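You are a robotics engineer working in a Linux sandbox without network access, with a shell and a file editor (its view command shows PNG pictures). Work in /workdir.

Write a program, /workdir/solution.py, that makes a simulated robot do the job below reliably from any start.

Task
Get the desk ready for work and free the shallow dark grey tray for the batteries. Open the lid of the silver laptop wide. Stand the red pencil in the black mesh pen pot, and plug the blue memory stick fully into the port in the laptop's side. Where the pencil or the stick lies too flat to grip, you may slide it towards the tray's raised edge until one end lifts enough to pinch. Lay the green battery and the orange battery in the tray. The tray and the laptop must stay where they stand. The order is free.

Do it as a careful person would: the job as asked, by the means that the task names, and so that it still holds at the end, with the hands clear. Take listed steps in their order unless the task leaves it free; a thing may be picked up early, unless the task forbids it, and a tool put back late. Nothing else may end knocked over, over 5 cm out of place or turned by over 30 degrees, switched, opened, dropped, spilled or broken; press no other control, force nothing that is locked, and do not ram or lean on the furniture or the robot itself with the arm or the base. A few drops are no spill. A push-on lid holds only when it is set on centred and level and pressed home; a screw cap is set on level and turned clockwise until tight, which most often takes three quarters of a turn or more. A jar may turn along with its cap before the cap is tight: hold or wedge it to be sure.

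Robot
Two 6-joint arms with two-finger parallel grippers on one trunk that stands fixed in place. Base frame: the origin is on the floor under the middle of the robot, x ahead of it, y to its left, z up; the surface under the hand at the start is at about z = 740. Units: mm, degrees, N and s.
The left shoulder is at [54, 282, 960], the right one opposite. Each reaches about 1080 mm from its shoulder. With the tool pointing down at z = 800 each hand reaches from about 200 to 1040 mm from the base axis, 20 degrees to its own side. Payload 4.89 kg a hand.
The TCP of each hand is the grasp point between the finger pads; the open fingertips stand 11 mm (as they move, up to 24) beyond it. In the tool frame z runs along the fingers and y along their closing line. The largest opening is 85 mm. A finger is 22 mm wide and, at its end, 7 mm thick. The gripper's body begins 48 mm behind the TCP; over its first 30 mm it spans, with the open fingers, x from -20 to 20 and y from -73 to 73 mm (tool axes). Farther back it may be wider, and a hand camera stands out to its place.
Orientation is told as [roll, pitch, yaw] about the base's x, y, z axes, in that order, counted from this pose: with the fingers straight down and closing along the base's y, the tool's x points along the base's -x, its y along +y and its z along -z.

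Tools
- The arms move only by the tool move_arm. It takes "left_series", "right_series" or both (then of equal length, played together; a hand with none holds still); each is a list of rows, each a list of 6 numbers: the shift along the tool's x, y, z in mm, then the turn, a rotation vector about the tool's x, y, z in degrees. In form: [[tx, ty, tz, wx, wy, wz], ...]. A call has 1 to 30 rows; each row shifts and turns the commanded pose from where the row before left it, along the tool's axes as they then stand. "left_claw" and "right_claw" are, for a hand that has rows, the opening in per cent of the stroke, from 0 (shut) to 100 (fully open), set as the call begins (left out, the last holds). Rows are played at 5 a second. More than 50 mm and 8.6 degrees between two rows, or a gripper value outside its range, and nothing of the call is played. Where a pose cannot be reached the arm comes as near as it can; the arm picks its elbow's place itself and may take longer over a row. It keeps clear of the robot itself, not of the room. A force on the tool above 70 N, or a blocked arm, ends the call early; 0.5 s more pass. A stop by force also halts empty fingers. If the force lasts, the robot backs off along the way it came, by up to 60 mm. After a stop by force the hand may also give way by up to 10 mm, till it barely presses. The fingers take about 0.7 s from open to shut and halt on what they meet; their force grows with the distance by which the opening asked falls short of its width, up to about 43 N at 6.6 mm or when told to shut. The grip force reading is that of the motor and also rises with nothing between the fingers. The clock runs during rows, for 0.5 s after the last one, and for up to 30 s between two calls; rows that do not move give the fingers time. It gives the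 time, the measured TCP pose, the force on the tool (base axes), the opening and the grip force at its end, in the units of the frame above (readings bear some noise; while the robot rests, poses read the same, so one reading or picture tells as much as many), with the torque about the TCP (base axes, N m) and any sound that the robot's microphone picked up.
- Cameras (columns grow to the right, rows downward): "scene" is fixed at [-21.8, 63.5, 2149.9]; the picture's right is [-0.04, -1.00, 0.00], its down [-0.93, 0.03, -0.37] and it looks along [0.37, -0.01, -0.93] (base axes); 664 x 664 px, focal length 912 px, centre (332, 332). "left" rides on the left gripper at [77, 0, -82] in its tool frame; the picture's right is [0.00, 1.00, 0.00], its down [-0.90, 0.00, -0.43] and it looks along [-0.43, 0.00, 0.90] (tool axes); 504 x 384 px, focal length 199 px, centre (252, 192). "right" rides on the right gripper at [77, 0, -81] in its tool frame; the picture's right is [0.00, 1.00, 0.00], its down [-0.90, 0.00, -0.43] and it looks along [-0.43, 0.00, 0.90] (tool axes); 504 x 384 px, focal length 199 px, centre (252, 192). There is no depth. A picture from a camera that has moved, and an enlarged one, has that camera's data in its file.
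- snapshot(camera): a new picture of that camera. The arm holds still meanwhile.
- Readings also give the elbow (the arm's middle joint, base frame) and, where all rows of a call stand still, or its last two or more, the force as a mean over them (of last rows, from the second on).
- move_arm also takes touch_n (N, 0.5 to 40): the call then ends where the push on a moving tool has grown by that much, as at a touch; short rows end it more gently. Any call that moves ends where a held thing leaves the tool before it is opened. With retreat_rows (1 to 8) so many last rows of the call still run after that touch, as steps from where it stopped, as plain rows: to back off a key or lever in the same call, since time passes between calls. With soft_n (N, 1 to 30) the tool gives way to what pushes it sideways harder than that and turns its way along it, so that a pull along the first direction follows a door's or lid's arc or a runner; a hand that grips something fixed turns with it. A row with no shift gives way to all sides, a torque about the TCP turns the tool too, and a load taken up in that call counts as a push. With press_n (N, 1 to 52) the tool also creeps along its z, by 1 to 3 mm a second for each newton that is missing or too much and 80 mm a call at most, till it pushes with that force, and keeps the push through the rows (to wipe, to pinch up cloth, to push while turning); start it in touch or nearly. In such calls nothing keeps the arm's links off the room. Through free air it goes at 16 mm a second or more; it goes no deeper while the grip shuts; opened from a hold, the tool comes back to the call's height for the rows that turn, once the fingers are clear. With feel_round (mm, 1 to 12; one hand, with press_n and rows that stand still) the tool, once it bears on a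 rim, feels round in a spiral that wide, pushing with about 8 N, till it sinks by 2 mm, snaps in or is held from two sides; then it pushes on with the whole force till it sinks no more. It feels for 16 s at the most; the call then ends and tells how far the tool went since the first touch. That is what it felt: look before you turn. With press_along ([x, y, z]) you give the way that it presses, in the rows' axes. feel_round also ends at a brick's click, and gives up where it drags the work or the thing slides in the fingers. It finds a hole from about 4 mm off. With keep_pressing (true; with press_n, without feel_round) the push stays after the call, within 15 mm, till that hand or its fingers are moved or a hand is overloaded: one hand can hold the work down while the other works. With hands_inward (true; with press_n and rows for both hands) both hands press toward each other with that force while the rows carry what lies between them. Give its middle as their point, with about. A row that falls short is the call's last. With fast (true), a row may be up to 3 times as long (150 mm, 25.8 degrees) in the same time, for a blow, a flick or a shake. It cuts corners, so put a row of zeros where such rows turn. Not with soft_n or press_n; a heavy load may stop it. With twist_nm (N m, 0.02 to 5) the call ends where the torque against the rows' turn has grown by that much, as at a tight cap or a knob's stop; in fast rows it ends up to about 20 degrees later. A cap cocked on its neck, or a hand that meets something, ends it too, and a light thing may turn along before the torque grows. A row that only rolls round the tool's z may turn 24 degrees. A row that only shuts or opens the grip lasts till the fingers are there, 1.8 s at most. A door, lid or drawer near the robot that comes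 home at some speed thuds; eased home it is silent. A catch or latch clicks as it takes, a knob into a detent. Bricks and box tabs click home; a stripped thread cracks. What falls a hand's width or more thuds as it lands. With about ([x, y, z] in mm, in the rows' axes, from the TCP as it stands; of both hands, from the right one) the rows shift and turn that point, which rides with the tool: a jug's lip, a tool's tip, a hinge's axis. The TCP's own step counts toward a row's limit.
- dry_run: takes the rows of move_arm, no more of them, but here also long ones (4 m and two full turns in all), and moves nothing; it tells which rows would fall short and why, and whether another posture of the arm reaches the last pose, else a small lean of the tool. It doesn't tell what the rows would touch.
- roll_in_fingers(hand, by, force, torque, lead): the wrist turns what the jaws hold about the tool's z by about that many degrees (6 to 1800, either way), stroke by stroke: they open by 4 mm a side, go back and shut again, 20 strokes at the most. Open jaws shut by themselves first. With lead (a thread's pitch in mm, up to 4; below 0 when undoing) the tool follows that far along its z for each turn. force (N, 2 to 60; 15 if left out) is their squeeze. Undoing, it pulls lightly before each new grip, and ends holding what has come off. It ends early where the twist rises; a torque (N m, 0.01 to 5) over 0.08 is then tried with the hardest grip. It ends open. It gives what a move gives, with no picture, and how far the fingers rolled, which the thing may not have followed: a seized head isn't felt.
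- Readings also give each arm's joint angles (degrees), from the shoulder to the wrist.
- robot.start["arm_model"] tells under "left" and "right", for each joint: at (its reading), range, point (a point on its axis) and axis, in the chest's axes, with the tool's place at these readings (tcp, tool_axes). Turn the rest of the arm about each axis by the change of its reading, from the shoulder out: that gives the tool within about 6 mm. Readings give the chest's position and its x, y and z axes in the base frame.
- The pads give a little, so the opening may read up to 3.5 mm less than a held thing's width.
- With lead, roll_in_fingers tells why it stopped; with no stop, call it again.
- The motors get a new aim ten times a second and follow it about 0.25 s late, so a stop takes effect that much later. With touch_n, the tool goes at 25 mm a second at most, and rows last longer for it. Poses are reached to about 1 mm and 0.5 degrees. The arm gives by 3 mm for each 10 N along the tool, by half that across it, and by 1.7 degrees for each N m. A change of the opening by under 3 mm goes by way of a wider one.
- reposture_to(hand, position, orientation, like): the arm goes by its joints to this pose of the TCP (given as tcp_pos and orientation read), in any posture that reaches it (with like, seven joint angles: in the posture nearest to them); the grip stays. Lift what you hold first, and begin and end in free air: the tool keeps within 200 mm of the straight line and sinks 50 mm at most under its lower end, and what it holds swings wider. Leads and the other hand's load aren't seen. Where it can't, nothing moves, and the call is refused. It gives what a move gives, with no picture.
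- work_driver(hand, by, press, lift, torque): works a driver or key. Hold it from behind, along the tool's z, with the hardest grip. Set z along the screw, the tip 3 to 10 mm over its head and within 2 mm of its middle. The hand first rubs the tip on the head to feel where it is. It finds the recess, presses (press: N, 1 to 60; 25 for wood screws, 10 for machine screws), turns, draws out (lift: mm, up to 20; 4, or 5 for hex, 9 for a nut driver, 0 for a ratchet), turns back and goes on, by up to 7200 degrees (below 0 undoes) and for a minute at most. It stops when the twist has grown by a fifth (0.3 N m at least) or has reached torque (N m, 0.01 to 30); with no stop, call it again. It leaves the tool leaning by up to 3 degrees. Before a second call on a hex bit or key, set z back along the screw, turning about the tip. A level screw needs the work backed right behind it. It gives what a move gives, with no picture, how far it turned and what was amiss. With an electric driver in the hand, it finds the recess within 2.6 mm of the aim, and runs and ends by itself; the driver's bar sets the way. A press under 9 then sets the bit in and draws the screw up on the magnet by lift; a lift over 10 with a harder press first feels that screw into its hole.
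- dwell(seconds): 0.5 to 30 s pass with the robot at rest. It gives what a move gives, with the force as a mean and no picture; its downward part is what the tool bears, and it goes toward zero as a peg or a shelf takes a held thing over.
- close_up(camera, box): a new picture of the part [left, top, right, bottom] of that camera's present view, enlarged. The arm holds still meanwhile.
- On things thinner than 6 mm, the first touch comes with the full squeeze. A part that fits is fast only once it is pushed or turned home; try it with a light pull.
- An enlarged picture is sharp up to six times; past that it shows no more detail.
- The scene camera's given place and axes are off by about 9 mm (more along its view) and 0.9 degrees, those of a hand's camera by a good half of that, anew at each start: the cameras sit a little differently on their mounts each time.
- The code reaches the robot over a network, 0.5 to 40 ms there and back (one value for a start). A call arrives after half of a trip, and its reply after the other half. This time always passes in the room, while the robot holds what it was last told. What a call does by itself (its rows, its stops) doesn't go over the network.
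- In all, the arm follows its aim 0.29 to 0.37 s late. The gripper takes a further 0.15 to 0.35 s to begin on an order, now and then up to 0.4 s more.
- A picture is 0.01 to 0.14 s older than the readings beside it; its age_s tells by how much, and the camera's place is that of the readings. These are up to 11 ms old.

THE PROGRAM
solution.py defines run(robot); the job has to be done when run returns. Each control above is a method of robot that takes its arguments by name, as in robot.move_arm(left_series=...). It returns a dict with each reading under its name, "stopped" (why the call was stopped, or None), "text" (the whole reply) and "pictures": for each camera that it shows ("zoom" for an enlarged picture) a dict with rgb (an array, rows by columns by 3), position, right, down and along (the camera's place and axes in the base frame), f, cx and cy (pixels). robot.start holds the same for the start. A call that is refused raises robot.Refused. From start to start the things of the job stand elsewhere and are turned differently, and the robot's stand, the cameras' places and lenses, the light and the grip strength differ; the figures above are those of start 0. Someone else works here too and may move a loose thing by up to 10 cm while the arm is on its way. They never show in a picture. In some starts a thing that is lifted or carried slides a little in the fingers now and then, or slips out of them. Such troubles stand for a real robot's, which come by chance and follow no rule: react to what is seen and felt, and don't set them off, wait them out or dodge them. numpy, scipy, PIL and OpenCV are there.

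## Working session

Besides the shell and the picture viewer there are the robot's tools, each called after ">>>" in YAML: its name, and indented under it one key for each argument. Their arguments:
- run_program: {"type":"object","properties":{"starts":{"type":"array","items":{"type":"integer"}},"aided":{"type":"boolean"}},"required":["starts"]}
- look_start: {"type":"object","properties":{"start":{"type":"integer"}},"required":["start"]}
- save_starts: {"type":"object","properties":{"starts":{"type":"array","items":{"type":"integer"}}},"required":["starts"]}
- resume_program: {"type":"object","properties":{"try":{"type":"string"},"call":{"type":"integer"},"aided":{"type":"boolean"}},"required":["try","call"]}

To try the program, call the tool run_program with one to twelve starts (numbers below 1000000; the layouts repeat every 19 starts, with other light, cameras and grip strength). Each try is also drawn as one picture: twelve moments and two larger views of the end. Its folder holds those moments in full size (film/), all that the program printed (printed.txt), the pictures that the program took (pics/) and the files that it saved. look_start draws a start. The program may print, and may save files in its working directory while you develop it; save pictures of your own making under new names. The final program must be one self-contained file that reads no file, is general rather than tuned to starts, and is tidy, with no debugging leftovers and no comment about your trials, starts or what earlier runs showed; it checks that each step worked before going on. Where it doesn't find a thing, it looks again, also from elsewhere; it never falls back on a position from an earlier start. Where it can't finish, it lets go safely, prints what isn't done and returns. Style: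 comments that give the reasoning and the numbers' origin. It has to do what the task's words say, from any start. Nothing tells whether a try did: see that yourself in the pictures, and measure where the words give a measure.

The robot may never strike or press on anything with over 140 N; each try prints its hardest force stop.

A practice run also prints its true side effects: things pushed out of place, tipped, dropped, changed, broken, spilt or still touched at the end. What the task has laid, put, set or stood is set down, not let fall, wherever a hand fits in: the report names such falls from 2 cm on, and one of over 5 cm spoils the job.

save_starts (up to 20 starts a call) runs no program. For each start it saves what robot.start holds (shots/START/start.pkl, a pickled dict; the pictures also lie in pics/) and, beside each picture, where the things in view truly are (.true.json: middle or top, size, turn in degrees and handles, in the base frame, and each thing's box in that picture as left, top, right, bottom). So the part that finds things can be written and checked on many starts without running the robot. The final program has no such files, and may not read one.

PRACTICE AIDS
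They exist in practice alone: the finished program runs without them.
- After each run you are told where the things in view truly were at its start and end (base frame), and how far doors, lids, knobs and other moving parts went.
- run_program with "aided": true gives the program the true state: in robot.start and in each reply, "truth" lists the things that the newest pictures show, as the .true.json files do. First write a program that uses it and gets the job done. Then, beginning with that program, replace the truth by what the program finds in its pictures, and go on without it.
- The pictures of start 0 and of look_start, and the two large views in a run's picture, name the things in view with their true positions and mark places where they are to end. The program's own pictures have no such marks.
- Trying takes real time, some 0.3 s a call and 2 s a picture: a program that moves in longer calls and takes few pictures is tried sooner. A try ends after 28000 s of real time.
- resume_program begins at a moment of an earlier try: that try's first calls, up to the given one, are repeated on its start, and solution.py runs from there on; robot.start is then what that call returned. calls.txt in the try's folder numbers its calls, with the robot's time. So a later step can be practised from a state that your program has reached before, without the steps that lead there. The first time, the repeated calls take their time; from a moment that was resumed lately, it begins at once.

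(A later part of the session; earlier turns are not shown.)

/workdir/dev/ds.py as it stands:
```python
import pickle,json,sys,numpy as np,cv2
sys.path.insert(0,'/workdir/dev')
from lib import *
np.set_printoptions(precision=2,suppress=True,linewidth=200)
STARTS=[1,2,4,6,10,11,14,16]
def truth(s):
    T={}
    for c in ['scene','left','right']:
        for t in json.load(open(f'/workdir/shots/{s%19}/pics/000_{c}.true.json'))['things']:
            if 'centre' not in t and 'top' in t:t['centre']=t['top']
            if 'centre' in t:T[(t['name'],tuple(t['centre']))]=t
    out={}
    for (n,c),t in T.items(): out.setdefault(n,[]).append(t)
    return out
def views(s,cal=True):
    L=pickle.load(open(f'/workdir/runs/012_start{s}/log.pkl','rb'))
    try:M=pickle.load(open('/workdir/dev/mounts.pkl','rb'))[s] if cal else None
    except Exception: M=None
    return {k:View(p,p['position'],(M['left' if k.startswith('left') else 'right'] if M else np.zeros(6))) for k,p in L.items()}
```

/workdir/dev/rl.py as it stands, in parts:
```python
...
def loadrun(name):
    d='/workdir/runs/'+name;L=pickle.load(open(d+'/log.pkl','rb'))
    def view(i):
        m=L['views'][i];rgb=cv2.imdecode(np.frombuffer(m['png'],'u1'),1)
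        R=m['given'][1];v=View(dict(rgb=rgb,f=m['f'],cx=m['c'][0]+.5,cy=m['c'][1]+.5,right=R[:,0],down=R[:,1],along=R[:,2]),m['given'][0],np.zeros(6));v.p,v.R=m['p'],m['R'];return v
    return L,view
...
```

View /workdir/pics/a.png

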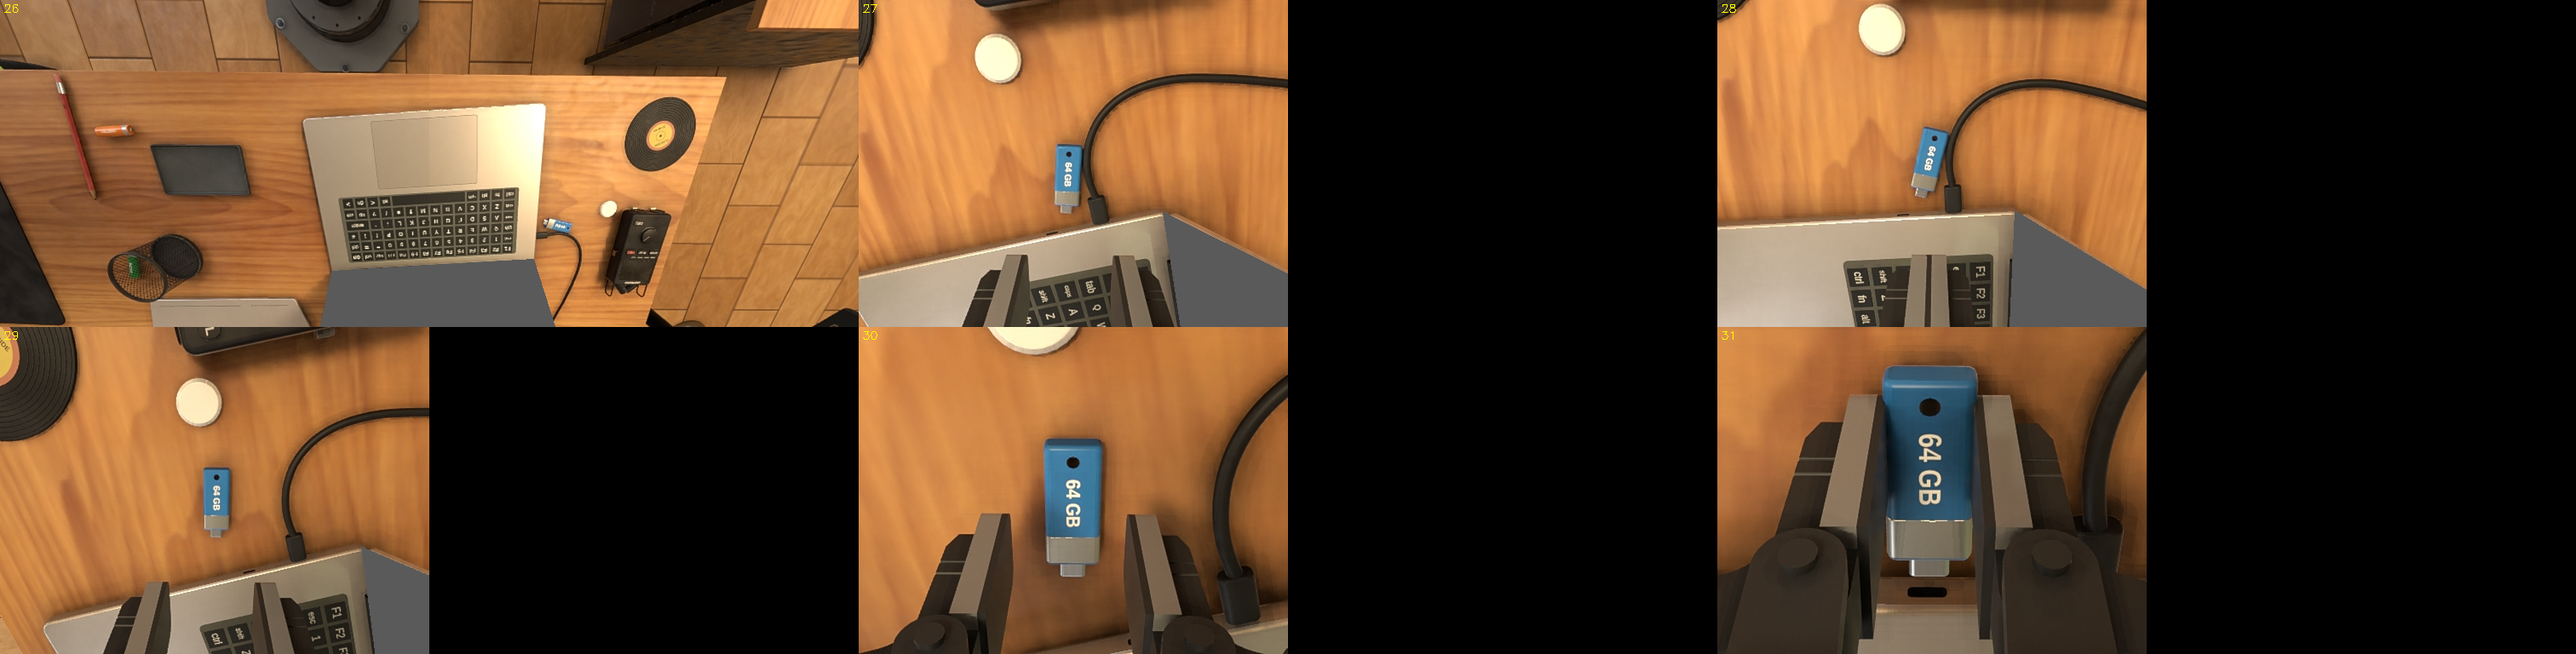

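```bash
cd /workdir/dev; cat > t35.py <<'EOF'
from rl import *
import os
for d in sorted(glob.glob('/workdir/runs/0[123]*')):
    n=os.path.basename(d)
    if not os.path.exists(d+'/log.pkl') or n[:3] in('023','024','025','026','027','028','029','030') or n<'015':continue
    L,view=loadrun(n)
    if 'log' not in L:continue
    for side in('left','right'):
        M=[m for m in L['moves'] if m['side']==side]
        for a,b in zip(M,M[1:]):
            if 5<a['w']<19 and b['w']<3 and not any(w in b['who'] for w in('push_lid','slide_free')):
                kind={7:'pencil',14:'battery',17:'stick'}[min((7,14,17),key=lambda w:abs(w-a['w']))]
                nxt=[e for e in L['log'] if e['f']=='fit_bar' and e['t']>b['t'] and kind in e['args'][0][0] and e['who'][-2]=='pick'][:1]
                tip=b['p']+21*b['R'][:,2]
                v=(b['p']-a['p']);v[2]=0
                print(n,kind,b['t'],b['who'][-3:],'at',tip.round(),'stop',(b['stop'] or '')[:60][-30:],'->',[((e['res'][0][0]-tip)*[1,1,0]@b['R']).round()[:2] for e in nxt],'motion',(v@b['R']).round()[:2])
EOF
python t35.py | cut -c1-200
```

```text
015_start3 stick 172.5 ['push_home', 'settle', 'go'] at [502. 520. 746.] stop the held thing left the tool;  -> [array([-8., 16.])] motion [ 1. -1.]
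016_start3 battery 228.1 ['lay', 'travel', 'go'] at [425. -86. 778.] stop  the held thing left the tool; -> [array([59., -3.])] motion [-65.  -2.]
016_start3 pencil 394.6 ['stand_pencil', 'travel', 'go'] at [ 609. -316.  995.] stop  -> [] motion [-2. -6.]
016_start9 stick 168.9 ['push_home', 'travel', 'go'] at [497. 433. 753.] stop  -> [array([  3., -16.])] motion [74. 11.]
016_start9 battery 323.4 ['lay', 'travel', 'go'] at [ 395. -265.  779.] stop  the held thing left the tool; -> [array([ 41., -53.])] motion [-60.  91.]
017_start13 pencil 402.3 ['lower_pencil', 'travel', 'go'] at [339. -47. 873.] stop  the held thing left the tool; -> [array([-86.,   7.])] motion [ 0. -0.]
017_start13 pencil 687.8 ['attempt', 'stand_pencil', 'lower_pencil'] at [ 614. -184.  891.] stop  -> [] motion [12. -2.]
017_start17 stick 148.0 ['push_home', 'travel', 'go'] at [504. 478. 767.] stop the force on the tool passed i -> [array([-14.,   5.])] motion [72. 13.]
021_start18 stick 206.8 ['attempt', 'plug_in', 'push_home'] at [555. 460. 752.] stop  the force on the tool changed -> [array([ 13., -18.])] motion [-7.  1.]
022_start23 pencil 372.5 ['stand_pencil', 'pick', 'go'] at [ 288. -124.  770.] stop  -> [array([-55.,  -1.])] motion [0. 0.]
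031_start101 pencil 361.3 ['attempt', 'stand_pencil', 'lower_pencil'] at [ 483. -285.  911.] stop : the held thing left the tool -> [] motion [26. -1.]
031_start105 stick 174.7 ['plug_in', 'push_home', 'feel'] at [503. 469. 750.] stop the force on the tool changed  -> [array([-7., 12.])] motion [ 0. -0.]
032_start105 stick 168.5 ['push_home', 'settle', 'go'] at [503. 480. 753.] stop the held thing left the tool;  -> [array([11., -8.])] motion [ 0. -0.]
032_start109 battery 270.6 ['lay_in_tray', 'pick', 'go'] at [ 477. -372.  771.] stop  -> [array([-1.,  1.])] motion [-6. -1.]
032_start109 battery 303.7 ['lay', 'travel', 'go'] at [ 533. -232.  781.] stop : the held thing left the tool -> [array([-32., -25.])] motion [105. 105.]
032_start111 battery 223.0 ['lay', 'travel', 'go'] at [ 457. -365.  781.] stop  the held thing left the tool; -> [array([ 17., -61.])] motion [  3. 110.]
032_start111 battery 254.6 ['lay', 'travel', 'go'] at [ 409. -280.  779.] stop : the held thing left the tool -> [array([ 35., -49.])] motion [-97. 129.]
032_start116 pencil 331.1 ['attempt', 'stand_pencil', 'lower_pencil'] at [ 555. -367.  897.] stop : the held thing left the tool -> [] motion [-12.  -0.]
```

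```bash
cd /workdir/dev && wc -l p*.py hook*.py build.sh && cat build.sh && cat p1_core.py
```

```text
  329 p1_core.py
  130 p3_bars.py
  188 p4_outlines.py
  391 p5_scene.py
  618 p6_work.py
   34 hook.py
   51 hook_drop.py
   75 hook_hem.py
   56 hook_pivot.py
   54 hook_prof.py
    4 build.sh
 1930 total
#!/bin/bash
cd /workdir
cat dev/p[0-9]_*.py > dev/lib.py
if [ -n "$1" ]; then cat dev/lib.py "$1" > solution.py; else cp dev/lib.py solution.py; fi
"""Ready the desk: open the laptop, plug in the stick, lay the batteries in the
tray and stand the pencil in the pot.

Everything is found with the two hand cameras, which first calibrate
themselves on the tray. Grips and set-downs are chosen by testing a
model of the hand against what was seen. Each job is a loop of look, act and
look again, so a thing that was moved or has slipped is simply fetched anew.
Units: mm, degrees, N; base frame unless said otherwise.
"""
from collections import namedtuple
from copy import copy
from itertools import product

import cv2
import numpy as np
from scipy.ndimage import median_filter
from scipy.optimize import least_squares
from scipy.spatial import KDTree
from scipy.spatial.distance import cdist
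from scipy.spatial.transform import Rotation

DESK = 740.0                      # from the robot's description
UP = np.array([0.0, 0.0, 1.0])


class Trouble(Exception):
    """A step did not work; its text says what was seen or felt."""


class NoRoom(Trouble):
    """The fingers fit on no side of a thing."""


# ---------------------------------------------------------------- geometry

Pose = namedtuple("Pose", "p R")  # R's columns are the tool's x, y and z


def unit(v):
    return np.asarray(v, float) / np.linalg.norm(v)


def heading(angle):
    """The level unit vector at this angle from the base's x."""
    a = np.radians(angle)
    return np.array([np.cos(a), np.sin(a), 0.0])


def bearing(v):
    return float(np.degrees(np.arctan2(v[1], v[0])))


def turn(axis, angle):
    return Rotation.from_rotvec(unit(axis) * np.radians(angle)).as_matrix()


def axes(roll=0.0, pitch=0.0, yaw=0.0):
    """Tool axes for an orientation as the robot reads it."""
    euler = Rotation.from_euler("xyz", [roll, pitch, yaw], degrees=True)
    return euler.as_matrix() @ np.diag([-1.0, 1.0, -1.0])


def pointing(z, x):
    """Tool axes with the fingers along z and the camera on the side of x."""
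    z = unit(z)
    x = unit(x - z * (x @ z))
    return np.column_stack([x, np.cross(z, x), z])


def shifted(pose, by):
    return Pose(pose.p + by, pose.R)


def at_height(pose, z):
    return Pose(np.array([pose.p[0], pose.p[1], z]), pose.R)


def tip_reach(opening):
    """How far the fingertips stand beyond the TCP.

    Each finger swings on a 57 mm link, which gives the described 11 mm when
    open and 24 mm when nearly shut.
    """
    return np.sqrt(57.0 ** 2 - (opening / 2 - 6.0) ** 2) - 33.0


# --------------------------------------------------------------------- arms

# Link sizes, read off robot.start["arm_model"].
UPPER_ARM, FOREARM, WRIST_OUT, WRIST_ON, WRIST_TO_TCP = 425.0, 392.0, 134.0, 100.0, 242.0
STROKE = 85.0
CAMERA_AT = np.array([77.0, 0.0, -81.7])   # tool frame, as described

Posture = namedtuple("Posture", "roll margin joints")


class Arm:
    """One arm: absolute poses in, rows of move_arm out; and its camera."""

    def __init__(self, robot, side):
        self.robot, self.side = robot, side
        sign = 1.0 if side == "left" else -1.0
        self.base = np.array([60.0, 420.0 * sign, 960.0])
        self.offset = -WRIST_OUT * sign          # the wrist lies inward of the arm
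        self.mount = np.zeros(6)                 # camera error, see mount_error()
        self.holds, self.held = None, None       # a Kind, and its pose in the tool frame
        self.read(robot.start)
        self.aim = self.pose                     # the commanded pose, as far as known

    def read(self, reply):
        self.text = reply["text"]
        self.stopped = reply["stopped"]
        self.pose = Pose(np.array(reply[self.side + "_tcp_pos"], float),
                         axes(*reply[self.side + "_orientation"]))
        self.opening = reply[self.side + "_grip_width"]
        self.force = np.array(reply[self.side + "_wrist_force"], float)

    def wrist(self, p, z):
        """The wrist's middle, the arm plane's normal and the last but one joint's axis."""
        middle = p - WRIST_TO_TCP * z
        out = middle - self.base
        slant = np.arcsin(np.clip(self.offset / np.hypot(out[0], out[1]), -1, 1))
        normal = heading(bearing(out) - np.degrees(slant) + 90)
        return middle, normal, unit(np.cross(z, normal))

    def posture(self, pose):
        """The last joint's angle, the room left to any limit, and the joints' places.

        The margin counts 1 for ample room and falls below 0 where the arm
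        would be folded, stretched, at the last joint's stop (175 degrees) or
        near the straight wrist, where it swings wildly.
        """
        x, _, z = pose.R.T
        middle, normal, axis = self.wrist(pose.p, z)
        roll = np.degrees(np.arctan2(np.cross(axis, -x) @ z, axis @ -x))
        bend = middle - WRIST_ON * axis
        forearm_end = bend - self.offset * normal
        line = forearm_end - self.base
        span = np.linalg.norm(line)
        along = (UPPER_ARM ** 2 - FOREARM ** 2 + span ** 2) / (2 * span)
        rise = np.sqrt(max(UPPER_ARM ** 2 - along ** 2, 0.0))
        elbow = self.base + (line * along + np.cross(line, normal) * rise) / span
        ahead = line @ np.cross(normal, UP)
        margin = min((168 - abs(roll)) / 25, (ahead - 130) / 80, (795 - span) / 50,
                     (0.9 - abs(z @ normal)) / 0.2, 1.0)
        return Posture(roll, margin, np.array([middle, bend, forearm_end, elbow]))

    def swing(self, start, end):
        """Poses along a straight line on which the last joint turns evenly.

        The shortest turn between two orientations may lead through that
        joint's stop; this way never does.
        """
        rolls = self.posture(start).roll, self.posture(end).roll
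        tilt = np.degrees(np.arccos(np.clip(start.R[:, 2] @ end.R[:, 2], -1, 1)))
        count = int(max(np.linalg.norm(end.p - start.p) / 45,
                        np.hypot(rolls[1] - rolls[0], tilt) / 7.5)) + 1
        poses = []
        for t in np.arange(1, count) / count:
            p = start.p + t * (end.p - start.p)
            z = unit(start.R[:, 2] + t * (end.R[:, 2] - start.R[:, 2]))
            back = turn(z, rolls[0] + t * (rolls[1] - rolls[0])) @ self.wrist(p, z)[2]
            poses.append(Pose(p, pointing(z, -back)))
        return poses + [end]

    def rows(self, poses, step=48.0):
        """Rows that lead through the poses, each with the pose it ends at."""
        (p, R), rows = self.aim, []
        for goal in poses:
            spin = Rotation.from_matrix(R.T @ goal.R).as_rotvec()
            count = int(max(np.linalg.norm(goal.p - p) / step,
                            np.degrees(np.linalg.norm(spin)) / 8.4)) + 1
            shift, spin = (goal.p - p) / count, spin / count
            for _ in range(count):
                row = [float(v) for v in (*(R.T @ shift), *np.degrees(spin))]
                p, R = p + shift, R @ Rotation.from_rotvec(spin).as_matrix()
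                rows.append((row, Pose(p, R)))
        return rows

    def move(self, poses, opening=None, step=48.0, rest=1, **options):
        """Go through the poses, with move_arm's options; False if it ended the move early.

        The arm lags by a third of a second, so rows at rest let it arrive
        before the reading, or the next picture, is taken.
        """
        rows = self.rows(poses, step)
        last = rows[-1][1] if rows else self.aim
        rows += [([0.0] * 6, last)] * (0 if "touch_n" in options else rest)
        if opening is not None:
            options[self.side + "_claw"] = float(np.clip(100 * opening / STROKE, 0, 100))
        for first in range(0, len(rows), 30):
            part = rows[first:first + 30]
            self.read(self.robot.move_arm(
                **{self.side + "_series": [row for row, _ in part]}, **options))
            short = "out of reach" in self.text
            self.aim = self.pose if short or self.stopped or "press_n" in options else part[-1][1]
            if short:
                raise Trouble(f"the {self.side} arm could not reach a pose")
            if self.stopped:
                return False
        return True

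    def go(self, *poses, **options):
        """A move through free air, which nothing should stop."""
        if not self.move(poses, **options):
            raise Trouble(f"the {self.side} arm was stopped: {self.stopped}")

    def settle(self, pose, within=(0.5, 0.5, 0.5)):
        """Poses are reached to 1 mm only, by chance; try till the readings are near enough."""
        for leniency in np.linspace(1.0, 2.2, 7):
            self.go(pose, rest=2)
            if (np.abs(self.pose.p - pose.p) <= leniency * np.array(within)).all():
                break
            self.aim = self.pose

    def grip(self, opening):
        """Set the fingers and wait for them: up to 0.75 s to begin, 0.7 s to go."""
        self.move([], opening=opening, rest=5)

    def view(self, picture):
        """The camera's place is tied to the TCP reading, which is what moves are aimed by."""
        return View(picture, self.pose.p + self.pose.R @ CAMERA_AT, self.mount)

    def look(self, point=None, zoom=1.0):
        """A picture, enlarged about a point if one is given."""
        if point is None:
            return self.view(self.robot.snapshot(camera=self.side)["pictures"][self.side])
        seen = (self.pose.R.T @ (point - self.pose.p) - CAMERA_AT) @ CAMERA_AXES
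        seen = (seen - self.mount[:3]) @ Rotation.from_rotvec(self.mount[3:], True).as_matrix()
        half = HALF_PICTURE / zoom
        middle = np.clip(HALF_PICTURE + FOCAL * seen[:2] / seen[2], half, 2 * HALF_PICTURE - half)
        return self.view(self.close_up(*(middle - half), *(middle + half)))

    def close_up(self, *box):
        box = [float(v) for v in np.clip(box, 0, np.tile(2 * HALF_PICTURE, 2))]
        return self.robot.close_up(camera=self.side, box=box)["pictures"]["zoom"]

    def panorama(self):
        """The part of the view that the fingers leave free, at twice the detail."""
        halves = [self.close_up(left, 24, left + 252, 216) for left in (0, 252)]
        return self.view(dict(halves[0], rgb=np.hstack([half["rgb"] for half in halves])))


# ----------------------------------------------------------------- pictures

# The hand cameras, as described: picture axes in the tool frame, lens, size.
CAMERA_AXES = np.array([[0.0, 1.0, 0.0], [-0.9026, 0.0, -0.4305], [-0.4305, 0.0, 0.9026]]).T
FOCAL, HALF_PICTURE = 199.1, np.array([252.0, 192.0])


class View:
    """A picture and where it was taken from."""

    def __init__(self, picture, position, mount):
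        self.rgb = np.asarray(picture["rgb"], np.float32)
        self.focal = picture["f"]
        self.centre = np.array([picture["cx"], picture["cy"]]) - 0.5
        self.given = Pose(np.asarray(position, float),
                          np.column_stack([picture[k] for k in ("right", "down", "along")]))
        self.correct(mount)

    def correct(self, mount):
        """Shift (mm) and turn (degrees) the camera in its own axes."""
        self.p = self.given.p + self.given.R @ mount[:3]
        self.R = self.given.R @ Rotation.from_rotvec(mount[3:], True).as_matrix()
        return self

    def pixels(self, points):
        seen = (points - self.p) @ self.R
        return self.centre + self.focal * seen[..., :2] / np.maximum(seen[..., 2:], 1.0)

    def on_level(self, pixels, z):
        """Where the rays through these pixels meet the level z."""
        rays = ((pixels - self.centre) / self.focal) @ self.R[:, :2].T + self.R[:, 2]
        return self.p + rays * (z - self.p[2]) / rays[..., 2:]

    def shows(self, points, beside_fingers=False):
        """Which points are in the picture and not behind the open fingers or the palm."""
        pixels = self.pixels(points)
        inside = ((pixels > 0) & (pixels < np.array(self.rgb.shape[1::-1]) - 1)).all(-1)
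        if beside_fingers:
            return inside
        across, down = np.moveaxis((pixels - self.centre) / self.focal, -1, 0)
        return inside & ((down < 0.12) | ((np.abs(across) < 0.27) & (down < 0.6)))

    def sample(self, image, points):
        """The image's values at the points (any shape of array)."""
        pixels = self.pixels(points).astype(np.float32)
        grid = pixels.reshape(-1, *pixels.shape[-2:])
        values = cv2.remap(image, grid[..., 0], grid[..., 1], cv2.INTER_LINEAR,
                           borderMode=cv2.BORDER_REPLICATE)
        return values.reshape(pixels.shape[:-1] + image.shape[2:])


def around(centre, reach, step):
    """Ticks along x and along y; reach is one number, or one for each."""
    return [np.arange(middle - half, middle + half + step / 2, step)
            for middle, half in zip(centre, np.broadcast_to(reach, 2))]


def level_grid(centre, half, step, z):
    """A rectangle of points at the level z; columns run along x, rows along y."""
    x, y = np.meshgrid(*around(centre, half, step))
    return np.stack([x, y, np.full_like(x, z)], -1)


def blur(image, sigma):
    return cv2.GaussianBlur(image, (0, 0), sigma)


def warmth(logs):
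    """A colour measure in which shade and grain cancel: wood has 0.7, grey things 0 to 0.3."""
    return (logs[..., 0] + logs[..., 1]) / 2 - logs[..., 2]


def mount_error(sightings):
    """The camera's shift and turn that make all views agree on one mark.

    sightings: pairs of a view and the mark's place as that view shows it. A
    mark is found to 0.5 mm; the described errors serve as priors.
    """
    pixels = [view.pixels(mark) for view, mark in sightings]

    def misfit(errors):
        seen = np.array([copy(view).correct(errors).on_level(pixel, mark[2])
                         for (view, mark), pixel in zip(sightings, pixels)])
        return np.append((seen - seen.mean(0)) / 0.5, errors / [4, 4, 10, 0.5, 0.5, 0.5])

    return least_squares(misfit, np.zeros(6), loss="soft_l1").x
```

```bash
cd /workdir/dev && sed -n 1,420p p6_work.py
```

```text
# ----------------------------------------------------------------- the work

SURE, LIKELY = 0.55, 0.3     # scores: things in plain view reach 0.55 to 0.9, look-alikes 0.35
LID_AIM, LID_WIDE = 113.5, 108.0     # a few degrees more and the lid would reach the monitor
TOUCH = 3.0                  # N; ten times the force reading's noise
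FAINT = 0.45                 # the slot's contrast: 1.3 to 2 when free, 0.7 half hid, 0.2 covered
SHUT = 3.0                   # mm; empty fingers read less, the thinnest thing 4 or more
CARRY = 25.0                 # mm a row with a thing in hand: if it slips, it doesn't roll far

# Places to look from, as (x, y from the tray; height; yaw). The first of each
# arm takes in its whole side of the desk; the rest see round what may be in the way.
VANTAGES = {
    "right": [(20, -70, 1220, 0), (70, -260, 1060, 0), (70, 60, 1060, 0),
              (90, -130, 1040, 90), (-20, -130, 1040, -90)],
    "left": [(10, 350, 1220, 0), (20, 540, 1060, 0), (-20, 200, 1060, 0)],
}
# To calibrate, likewise: far and near, and at both ends of a base line, tell
# the camera's shift from its turn. Fingertips at 890 clear all that is on the desk.
CALIBRATION = [(0, -100, 1160, 0), (20, 130, 900, 0), (20, -130, 900, 0), (-100, 10, 900, 90),
               (100, 10, 900, 90), (100, -10, 900, -90), (-100, -10, 900, -90)]


class Work:
    """The five jobs, and the looking, fetching and laying down that they share."""

    def __init__(self, robot):
        self.left, self.right = Arm(robot, "left"), Arm(robot, "right")
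        self.scene = Scene()
        self.plugged = False
        self.watched = None        # the pot's place as the left hand last saw it
        self.jobs = {
            "keep the tray where it stood": (self.put_tray_back, self.scene.tray_in_place),
            "open the laptop's lid": (self.open_lid, lambda: min(self.scene.lids) >= LID_WIDE),
            "plug in the memory stick": (self.plug_in, lambda: self.plugged),
            "lay the green battery in the tray":
                (lambda: self.lay_in_tray(GREEN), lambda: self.scene.lies_in_tray(GREEN)),
            "lay the orange battery in the tray":
                (lambda: self.lay_in_tray(ORANGE), lambda: self.scene.lies_in_tray(ORANGE)),
            "stand the pencil in the pot": (self.stand_pencil, lambda: self.scene.pencil_stands),
        }

    def undone(self):
        return [name for name, (_, done) in self.jobs.items() if not done()]

    # ------------------------------------------------------------- moving

    def travel(self, arm, goal, opening=None, without=()):
        balls = hand_balls(arm.opening if opening is None else max(opening, arm.opening))
        if arm.holds:
            balls = np.vstack([balls, bar_balls(arm.holds, arm.held)])
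        if self.scene.foot is None:      # nothing is known yet, and all poses are high up
            poses = arm.swing(arm.aim, goal)
        else:
            poses = route(self.scene, arm, goal, balls, without)
        arm.go(*poses, opening=opening, step=CARRY if arm.holds else 48.0, rest=2)

    def park(self, arm):
        """High up before its own shoulder, an arm is out of the other's way and can watch it."""
        rest = Pose(np.array([400.0, 1.1 * arm.base[1], 1230.0]),
                    axes(roll=np.copysign(40, -arm.base[1])))
        if np.linalg.norm(arm.aim.p - rest.p) > 5:
            self.travel(arm, rest, opening=STROKE)

    def other(self, arm):
        return self.left if arm is self.right else self.right

    def take_turn(self, arm):
        self.park(self.other(arm))

    def look_from(self, arm, place):
        x, y, z, yaw = place
        self.travel(arm, at_height(Pose(self.scene.origin.p + [x, y, 0], axes(yaw=yaw)), z), STROKE)

    def feel(self, arm, pose, way, before, beyond):
        """Creep along the way through the pose; how far past it something was touched."""
        arm.go(shifted(pose, -before * way))
        if arm.move([shifted(pose, beyond * way)], step=1.2, touch_n=TOUCH):
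            return None
        self.check_hold(arm)
        return float((arm.pose.p - pose.p) @ way)

    # ------------------------------------------------------------ looking

    def get_bearings(self):
        """Find the tray, calibrate both cameras on it, then find what stays put."""
        scene = self.scene
        self.park(self.left)
        for y in (-190.0, -400.0, 50.0):
            self.travel(self.right, Pose(np.array([450.0, y, 1200.0]), axes()))
            scene.tray, score = fit_tray(self.right.panorama(), (450, y), (250, 350))
            if score >= SURE:
                break
        else:
            raise Trouble("the tray was not found")
        scene.origin = scene.tray
        for arm in (self.left, self.right):
            self.calibrate(arm)
            if arm is self.left:
                self.find_laptop()
        for place in VANTAGES["right"]:
            self.look_from(self.right, place)
            view = self.right.panorama()
            self.note_tray(view, 24)
            foot, score = fit_foot(view, scene.tray.p + [250, 0, 0], 140)
            if score >= LIKELY:
                scene.foot, scene.origin = foot, scene.tray
                return
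        raise Trouble("the monitor's foot was not found")

    def calibrate(self, arm):
        """The outline fits well only once the scale is right, so it is done in rounds."""
        self.take_turn(arm)
        centre, views = self.scene.tray.p, []
        for place in CALIBRATION:
            self.look_from(arm, place)
            views.append(arm.look(centre, zoom=2.0))
        for least in (0.3, 0.5, 0.7):
            fits = [(view, *fit_tray(view.correct(arm.mount), centre, 12)) for view in views]
            sightings = [(view, tray.p + UP * TRAY[2]) for view, tray, score in fits
                         if score >= least]
            if len(sightings) < 5:
                raise Trouble(f"the {arm.side} camera could not make out the tray")
            arm.mount = mount_error(sightings)

    def find_laptop(self):
        """The laptop with its lid low, anywhere before the left arm."""
        for place in VANTAGES["left"]:
            self.look_from(self.left, place)
            guesses = lattice(*around(self.left.pose.p, 144, 24), np.arange(-30, 31, 7.5),
                              [16, 26, 36])
            laptop, lid, score = fit_laptop(self.left.panorama(), guesses, lid_faces_up=True)
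            if score >= 0.45:
                self.scene.laptop, self.scene.lids = laptop, [lid]
                return
        raise Trouble("the laptop was not found")

    def note_lid(self):
        """The lid's angle, whatever it has become; its edge moves most as seen from above it."""
        scene, arm, fits = self.scene, self.left, []
        self.take_turn(arm)
        known = [*around(scene.laptop.p, 8, 8), [bearing(scene.laptop.R[:, 0])]]
        for place in ([100, 0, 510], [70, -120, 480], [0, 0, 480]):
            self.travel(arm, compose(scene.laptop, Pose(np.array(place), axes())), STROKE)
            view = arm.look()
            fits += [fit_laptop(view, lattice(*known, np.arange(14, 45, 3)), lid_faces_up=True),
                     fit_laptop(view, lattice(*known, np.arange(45, 125, 3)), lid_faces_up=False)]
            laptop, lid, score = max(fits, key=lambda fit: fit[2])
            if score >= 0.45:
                break
        if score < 0.38:
            raise Trouble("the laptop's lid could not be made out")
        scene.lids = [lid]
        if np.linalg.norm(laptop.p - scene.laptop.p) > 8:     # the first fit is the finer one
            scene.laptop = laptop

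    def note_tray(self, view, reach):
        tray, score = fit_tray(view, self.scene.tray.p, reach)
        if score >= 0.7:
            self.scene.tray = tray

    def note_pot(self, view, centre, reach):
        pot, score = fit_pot(view, centre, reach)
        if score >= SURE:
            self.scene.pot = pot
        return score >= SURE

    def locate(self, view, kind, centre, reach, like=None):
        """A bar's pose and score; where it lies on something, it is that much nearer."""
        level = DESK + kind.height / 2
        frame = Pose(np.array([*centre[:2], level]), np.eye(3) if like is None else like.R)
        bar, score = fit_bar(view, kind, frame, reach, any_way=like is None)
        level += self.scene.ground(bar.p) - DESK
        return Pose(view.on_level(view.pixels(bar.p), level), bar.R), score

    def survey(self, *wanted):
        """Note where everything is; look from elsewhere till the wanted things are seen."""
        scene, scores = self.scene, {}
        away = [STICK] * self.plugged + [PENCIL] * scene.pencil_stands
        loose = [kind for kind in BARS if kind not in away]
        for kind in wanted:
            scene.bars.pop(kind, None)
        pot_seen = False
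        for arm in (self.right, self.left):
            for place in VANTAGES[arm.side]:
                self.take_turn(arm)
                self.look_from(arm, place)
                view = self.hide_lid(arm.panorama())
                self.note_tray(view, 108)
                centre = np.array([scene.origin.p[0] + 50, arm.pose.p[1]])
                pot_seen = pot_seen or self.note_pot(view, centre, (240, 360))
                for kind in loose:
                    if scores.get(kind, 0) < SURE:
                        bar, score = self.locate(view, kind, centre, (200, 330))
                        if score > scores.get(kind, LIKELY if kind in wanted else 0.45):
                            scene.bars[kind], scores[kind] = bar, score
                if pot_seen and all(scores.get(kind, 0) >= SURE for kind in wanted):
                    return
        for kind in wanted:
            if kind not in scene.bars:
                raise Trouble(f"the {kind.name} was not found")

    def hide_lid(self, view):
        """What the laptop's screen shows must not be taken for a thing."""
        laptop = self.scene.laptop
        known = np.array([[*laptop.p[:2], bearing(laptop.R[:, 0]), max(self.scene.lids)]])
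        corners = on_lid(rectangle(LAPTOP), known, 0.0)[0]
        if ((corners - view.p) @ view.R[:, 2] > 30).all():
            cv2.fillConvexPoly(view.rgb, view.pixels(corners).astype(np.int32), (90, 90, 90))
        return view

    def look_closely(self, arm, kind):
        """Measure a bar and its neighbours from just above it."""
        scene = self.scene
        below = arm.pose.p + (HOVER + 20) * arm.pose.R[:, 2]
        view = self.hide_lid(arm.look(below, zoom=2.2))
        self.note_tray(view, 24)
        for other, known in list(scene.bars.items()):
            # Only a survey shows both of the pencil's ends.
            bar, score = self.locate(view, other, below, 110, known if other is PENCIL else None)
            if other is kind and score < 0.4:
                raise Trouble(f"the {kind.name} is no longer where it was seen")
            if other is kind or score >= SURE:
                scene.bars[other] = bar
        known = scene.bars[kind]
        bar, score = self.locate(view, kind, known.p, 10, known)
        if score >= 0.4:
            scene.bars[kind] = bar
        if kind is STICK and compose(inverse(scene.laptop), bar).p[1] > LAPTOP[1] / 2:
            points = clutter(view, scene.laptop, scene.bars[kind])
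            scene.clutter = KDTree(points) if len(points) else None

    # ------------------------------------------------ fetching and laying

    def check_hold(self, arm):
        if arm.holds and arm.opening < SHUT:
            kind, arm.holds = arm.holds, None
            raise Trouble(f"the {kind.name} slipped out of the fingers")

    def pick(self, arm, kind, first=(0, 0, 0)):
        """Take a bar that a survey has found, shift it first if need be, and lift it by 25 mm."""
        scene = self.scene
        self.take_turn(arm)
        grip = choose_grip(scene, arm, kind)
        for _ in range(3):
            self.travel(arm, backed(grip.pose, HOVER), grip.opening)
            self.look_closely(arm, kind)
            grip, before = choose_grip(scene, arm, kind), grip
            if (np.linalg.norm(grip.pose.p - before.pose.p) < 15
                    and np.trace(before.pose.R.T @ grip.pose.R) > 2.9):
                break
        else:
            self.travel(arm, backed(grip.pose, HOVER), grip.opening)
        arm.go(backed(grip.pose, HOVER), backed(grip.pose, 30), opening=grip.opening, rest=2)

        # A last look, since it may have been moved while the hand came down.
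        bar, way = scene.bars[kind], grip.pose.R[:, 2]
        tips = grip.pose.p + 20 * way
        view = arm.look(tips, zoom=1.5 if kind is PENCIL else 3.0)
        seen, score = self.locate(view, kind, bar.p, 20, bar)
        off = (tips - seen.p) @ seen.R - (tips - bar.p) @ bar.R
        if score < 0.25 or abs(off[1]) > 4 or np.linalg.norm(seen.p - bar.p) > 15:
            raise Trouble(f"the {kind.name} is no longer where it was seen")

        # Open fingers are shorter than shut ones, so they touch the ground farther on.
        # On the laptop they keep off it, since a touch might press a key.
        spare = 1.0 / -way[2] + tip_reach(grip.width) - tip_reach(grip.opening)
        if scene.on_laptop(bar.p):
            depth = -1.0
        else:
            depth = self.feel(arm, backed(grip.pose, -spare), way, before=9, beyond=5) or 0.0
        if depth < (-2.5 if kind is STICK else -4.5):     # higher up, the pads would ride over it
            raise NoRoom(f"a finger came down on something beside the {kind.name}")
        pose = backed(grip.pose, -depth)
        arm.settle(pose)
        arm.grip(0)
        if not grip.width - 4.5 < arm.opening < grip.width + 2.5:
            width = arm.opening
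            arm.grip(grip.opening)
            raise Trouble(f"the fingers shut to {width:.0f} mm on the {kind.name}")
        held = compose(inverse(grip.pose), scene.bars.pop(kind))
        held.p[1] = 0.0                  # the fingers have centred it
        arm.holds, arm.held = kind, shifted(held, [0, 0, (pose.p - arm.pose.p) @ way])
        if np.any(first):
            arm.go(shifted(pose, first), step=1.5)
        arm.go(backed(arm.aim, 25), step=10)
        self.check_hold(arm)

    def lay(self, arm, beds, room):
        """Lower the held bar onto the best of the beds till it touches, and let go."""
        scene, kind = self.scene, arm.holds
        opening = arm.opening + 10
        pose = choose_bed(scene, arm, kind, arm.held, opening, beds, room)
        self.travel(arm, backed(pose, 25))
        if self.feel(arm, pose, pose.R[:, 2], before=14, beyond=9) is None:
            raise Trouble(f"the {kind.name} touched nothing where it should lie")
        arm.holds = None
        scene.bars[kind] = compose(pose, arm.held)
        arm.grip(opening)
        arm.go(backed(arm.aim, 50))

    def lay_fingertips(self, arm, pose):
        self.travel(arm, shifted(pose, 30 * UP), opening=0)
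        if self.feel(arm, pose, -UP, before=9, beyond=4) is None:
            raise Trouble("the fingertips touched nothing")

    def drag(self, arm, pose, shift):
        """Lay the shut fingertips on a thing and draw it along; they hold better than the desk."""
        self.lay_fingertips(arm, pose)
        arm.go(shifted(arm.aim, shift), step=3, press_n=5.0, press_along=list(pose.R.T @ -UP))
        arm.go(shifted(arm.aim, 30 * UP))

    def recover(self, arm):
        """After trouble: draw back, and lay what is held on the desk."""
        if arm.opening < SHUT:
            arm.holds = None
        if arm.aim.p[2] < DESK + 60:
            arm.go(shifted(arm.aim, UP * 40))
        if arm.holds:
            near = arm.pose.p if arm.holds is not STICK else self.scene.origin.p + [0, 120, 0]
            self.lay(arm, desk_beds(self.scene, arm.holds, np.array([*near[:2], DESK])), 45.0)

    def let_go(self, arm):
        """The last resort: straight down till the thing bears on something, and open."""
        if arm.holds:
            arm.move([at_height(arm.aim, DESK)], step=5, touch_n=TOUCH)
            arm.holds = None
            arm.grip(arm.opening + 15)
            arm.go(shifted(arm.aim, UP * 60))

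    # ----------------------------------------------------------- the jobs

    def open_lid(self):
        if len(self.scene.lids) == 1:
            self.push_lid()
        self.note_lid()
        if self.scene.lids[0] < LID_WIDE:
            raise Trouble(f"the lid stands at {self.scene.lids[0]:.0f} degrees")

    def push_lid(self):
        """Shut fingers reach under the lid's edge and push it along its arc.

        They point 35 degrees down and 35 to the left, with the camera below,
        so that the hand stays clear of the lid from the first to the last.
        They push near its middle, lest the laptop turn.
        """
        scene, arm = self.scene, self.right
        self.take_turn(arm)
        R = pointing(turn(UP, 35) @ turn([0, 1, 0], 35) @ heading(0), -UP)

        def under(radius, angle, y=-50.0):
            tips = HINGE + turn([0, 1, 0], angle) @ [-radius, y, 0.0]
            return compose(scene.laptop, Pose(tips - tip_reach(0) * R[:, 2], R))

        entry = max(scene.lids[0] - 11, 8.0)     # 43 mm below the lid, for the knuckles to pass
        # Low and from the right, since higher up the wrist would meet the left arm.
        way_in = under(265, entry, y=-190.0), under(265, entry)
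        self.travel(arm, way_in[0], opening=0)
        arm.go(way_in[1])
        if not arm.move([under(226, entry)], touch_n=5.0):
            arm.go(*reversed(way_in))
            return
        # The hinge takes 5 to 7 N; more than 12 means that the lid has met something.
        arm.move([under(226, angle) for angle in np.linspace(entry, LID_AIM, 20)], touch_n=12.0)
        tips = compose(inverse(scene.laptop), backed(arm.pose, -tip_reach(0))).p - HINGE
        scene.lids.append(np.degrees(np.arctan2(tips[2], -tips[0])))      # if it came along
        arm.go(shifted(arm.aim, -60 * scene.laptop.R[:, 0]))

    def put_tray_back(self):
        """The tray is light; should anything have nudged it, it is drawn back by its floor."""
        scene, arm = self.scene, self.right
        self.survey()
        if scene.tray_in_place():
            return
        shift = scene.origin.p - scene.tray.p
        # The tray's own walls come along, so the way is tested from above them.
        pose, _ = touches(scene, arm, tray_spots(scene, 0, -40, 40), shift + 25 * UP)[0]
        self.take_turn(arm)
        self.drag(arm, pose, shift)
        scene.tray = shifted(scene.tray, shift)
        self.survey()

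    def lay_in_tray(self, kind):
        self.survey(kind)
        if not self.scene.lies_in_tray(kind):
            self.pick(self.right, kind)
            self.lay(self.right, tray_beds(self.scene, kind), 7.0)
            self.survey(kind)

    def plug_in(self):
        """Carry the stick to the port; lay it down there and grip anew if it sits badly."""
        scene, arm = self.scene, self.left
        self.survey(STICK)
        port = compose(scene.laptop, Pose(PORT, turn(UP, -90)))     # its x points into the port
        # Bare desk before the port; behind it lie the laptop's lead and other things.
        beds = [(compose(port, Pose(np.array([-out, -60, STICK.height / 2 - PORT[2]]), np.eye(3))),
                 out / 20) for out in (50, 60)]
        for _ in range(5):
            # Should it sit in the port after all, a straight lift would raise the laptop.
            at_port = np.linalg.norm(scene.bars[STICK].p - port.p) < STICK.length / 2 + 6
            try:
                self.pick(arm, STICK, first=-6 * at_port * port.R[:, 0])
            except NoRoom:
                self.slide_free(arm)
                continue
            from_behind = arm.held.R[0, 0] < -0.99 and arm.held.p[0] < 0
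            snapped_at = self.push_home(arm, port) if from_behind else None
            if snapped_at is None:
                self.lay(arm, beds, 7.0)
            elif self.leave_in_port(arm, snapped_at):
                self.plugged = True
                return
        raise Trouble("the stick did not snap into the port")

    def slide_free(self, arm):
        """Bring the stick out from where the fingers don't fit beside it."""
        scene = self.scene
        stick = scene.bars[STICK]
        if scene.on_laptop(stick.p):
```

```bash
cd /workdir/dev && sed -n 420,620p p6_work.py
```

```text
        if scene.on_laptop(stick.p):
            raise Trouble("the stick lies hemmed in on the laptop, which must not be pressed")
        pose, _ = touches(scene, arm, [stick.p + 20 * UP], without=[STICK])[0]
        self.travel(arm, backed(pose, HOVER - 16), opening=0)
        self.look_closely(arm, STICK)
        stick, shift = scene.bars[STICK], choose_slide(scene)
        points = [stick.p + stick.R @ [x, 0, STICK.height / 2] for x in (0, -8, 8, -15, 15)]
        if scene.ground(stick.p) == DESK:
            pose, _ = touches(scene, arm, points, shift, without=[STICK])[0]
            self.drag(arm, pose, shift)
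        else:
            self.drag_in_tray(points[:1], shift)
        scene.bars[STICK] = shifted(stick, shift)

    def drag_in_tray(self, points, shift):
        """The light tray would come along, so the other hand holds down its far end."""
        scene, tray = self.scene, self.scene.tray
        side = np.copysign(1, (points[0] + shift / 2 - tray.p) @ tray.R[:, 1])
        arm = self.left if side * tray.R[1, 1] > 0 else self.right
        helper = self.other(arm)
        pose, hold = choose_pair(touches(scene, arm, points, shift, without=[STICK]), shift,
                                 touches(scene, helper, tray_spots(scene, -54 * side, -44 * side)))
        self.take_turn(helper)
        self.lay_fingertips(helper, hold)
        helper.go(rest=10, press_n=12.0, press_along=list(hold.R.T @ -UP), keep_pressing=True)
        self.drag(arm, pose, shift)
        self.park(arm)
        helper.go(shifted(helper.aim, 30 * UP), step=10)

    def push_home(self, arm, port):
        """Line the held stick up and push; gives the port's pose as seen, once it snaps in."""
        way, across = port.R[:, 0], port.R[:, 1]

        def short_of_home(by, above):
            stick = shifted(port, above * UP - (STICK.length / 2 + by) * way)
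            return compose(stick, inverse(arm.held))

        # From 20 mm out the port is in view; 7 mm up, the fingers pass over what lies behind.
        self.travel(arm, short_of_home(20, 7))
        for higher in (0.0, 1.0, -1.0):
            for _ in range(2):
                arm.settle(short_of_home(20, 7))
                view = arm.look(port.p - 34 * way + 5 * UP, zoom=4.0)
                expected = compose(arm.pose, arm.held)
                stick, score = fit_bar(view, STICK, expected, 30)
                slot, contrast = fit_port(view, port)
                if score < LIKELY or contrast < 2 * FAINT:
                    return None
                # Along the pads it may have slid. Across them it can't, so what shows
                # there is the camera's error, which holds for the slot as well.
                slid, error, _ = (stick.p - expected.p) @ port.R
                arm.held = shifted(arm.held, slid * way @ arm.pose.R)
                port, before = Pose(slot - error * across, port.R), port
                if abs((port.p - before.p) @ across) < 2:
                    break
            # It may have slid down the pads, so its height is felt on the desk.
            # By half its thickness, and a push would only lever it out of them.
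            on_desk = short_of_home(10, STICK.height / 2 - PORT[2])
            depth = self.feel(arm, on_desk, -UP, before=9.5, beyond=3) or 0.0
            arm.held = shifted(arm.held, [0, 0, -depth])
            if depth < -STICK.height / 2:
                return None
            arm.settle(short_of_home(10, higher))
            arm.move([short_of_home(-8, higher)], step=0.8, touch_n=7.0)
            self.check_hold(arm)
            if "snap" in arm.text:
                return port
            arm.go(shifted(arm.aim, -10 * way), step=3)
            arm.go(shifted(arm.aim, 7 * UP))
        return None

    def leave_in_port(self, arm, port):
        """Let go of the stick; whether it stays, as shown by its covering the slot."""
        way = port.R[:, 0]
        # The port gives it up to a pull of 4 N, so the hand leans on it while it opens.
        for _ in range(4):
            if arm.force @ way < -2.5:
                break
            arm.go(shifted(arm.aim, 0.5 * way), rest=3)
        arm.holds = None
        arm.grip(arm.opening + 9)
        arm.go(backed(arm.aim, 45), step=15, rest=2)
        home = shifted(port, -way * STICK.length / 2)
        view = arm.look(home.p, zoom=4.0)
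        seen, score = fit_bar(view, STICK, home, 15)
        if score < LIKELY:
            raise Trouble("the stick is not at the port")
        if np.linalg.norm(seen.p - home.p) < 3.5 and fit_port(view, port)[1] < FAINT:
            return True
        self.scene.bars[STICK] = at_height(seen, DESK + STICK.height / 2)
        return False

    def stand_pencil(self):
        scene, arm = self.scene, self.right
        self.survey(PENCIL)
        if scene.pot is None:
            raise Trouble("the pot was not found")
        self.take_turn(arm)
        self.watched = None
        self.pot_moved()
        self.pick(arm, PENCIL)
        try:
            self.lower_pencil(arm)
        except Trouble as trouble:
            if arm.opening >= SHUT:
                raise
            print(f"Seeing where the pencil went: {trouble}.")     # it may be in the pot
        arm.holds = None
        arm.grip(RELEASE)
        arm.go(backed(arm.aim, RETREAT))
        arm.go(shifted(arm.aim, 60 * UP))
        scene.pencil_stands = True               # assumed, to steer clear of it, till seen
        self.note_pencil()

    def lower_pencil(self, arm):
        """Slide the pencil into the pot along its own length till it bears on the floor."""
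        for _ in range(4):
            pose, out = choose_stand(self.scene, arm, arm.held)
            entry = shifted(pose, ENTRY * out)
            self.travel(arm, entry)
            if self.pot_moved():
                continue
            free = arm.move([shifted(pose, 15 * out)], step=5, touch_n=TOUCH)
            self.check_hold(arm)
            depth = self.feel(arm, pose, -out, before=15, beyond=15) if free else None
            if not self.pot_moved() and depth is not None:
                return
            arm.go(entry, step=CARRY)
        raise Trouble("the pencil did not reach the pot's floor")

    def pot_moved(self):
        """The parked left hand watches the pot, which the right one cannot see past itself.

        From so far off, only a change of 15 mm or more is sure; the pot's width allows for less.
        """
        scene, before = self.scene, self.watched
        view = self.left.look(scene.pot.p + UP * POT_HEIGHT / 2, zoom=3.0)
        pot, score = fit_pot(view, scene.pot.p, 110)
        if score < 0.42:
            return False
        if before is None:
            self.watched = pot.p
        elif np.linalg.norm(pot.p - before) >= 15:
            self.watched, scene.pot = pot.p, shifted(scene.pot, pot.p - before)
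            return True
        return False

    def note_pencil(self):
        """Whether the pencil stands in the pot, as seen from at least two sides."""
        scene, arm, views = self.scene, self.right, []
        for place in VANTAGES["right"]:
            self.look_from(arm, place)
            views.append(arm.look(scene.pot.p + POT_HEIGHT * UP, zoom=2.0))
            self.note_pot(views[-1], scene.pot.p, 110)
            if len(views) > 1 and pencil_in_pot(views, scene.pot) > 0.6:
                return
        scene.pencil_stands = False
        raise Trouble("the pencil is not in the pot")

    def review(self):
        """A last look at what might have been disturbed since it was put in place."""
        self.survey(*(kind for kind in (GREEN, ORANGE) if self.scene.lies_in_tray(kind)))
        if self.scene.pencil_stands:
            self.note_pencil()

    def attempt(self, name, step):
        """Whether the step went through; after trouble, the hands are made free again.

        Any exception counts, a refused call too: nothing may end the work with a thing in hand.
        """
        try:
            step()
            return True
        except Exception as trouble:
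            print(f"Trying to {name}: {trouble}.")
        for arm in (self.left, self.right):
            for remedy in (self.recover, self.recover, self.let_go):
                try:
                    remedy(arm)
                    break
                except Exception as trouble:
                    print(f"Trying to free the {arm.side} hand: {trouble}.")
        return False


def run(robot):
    work = Work(robot)
    if any(work.attempt("get my bearings", work.get_bearings) for _ in range(2)):
        # A job that has failed three times waits for the others, which may be in its way.
        failures = dict.fromkeys(work.jobs, 0)
        while todo := [name for name in work.undone() if failures[name] < 6]:
            name = min(todo, key=lambda name: failures[name] // 3)
            work.attempt(name, work.jobs[name][0])
            failures[name] += 1
            if not work.undone():
                work.attempt("review the work", work.review)
    for arm in (work.left, work.right):
        work.attempt("draw back", lambda: work.park(arm))
    print("Not done: " + "; ".join(work.undone()) + "." if work.undone() else "All done.")
```

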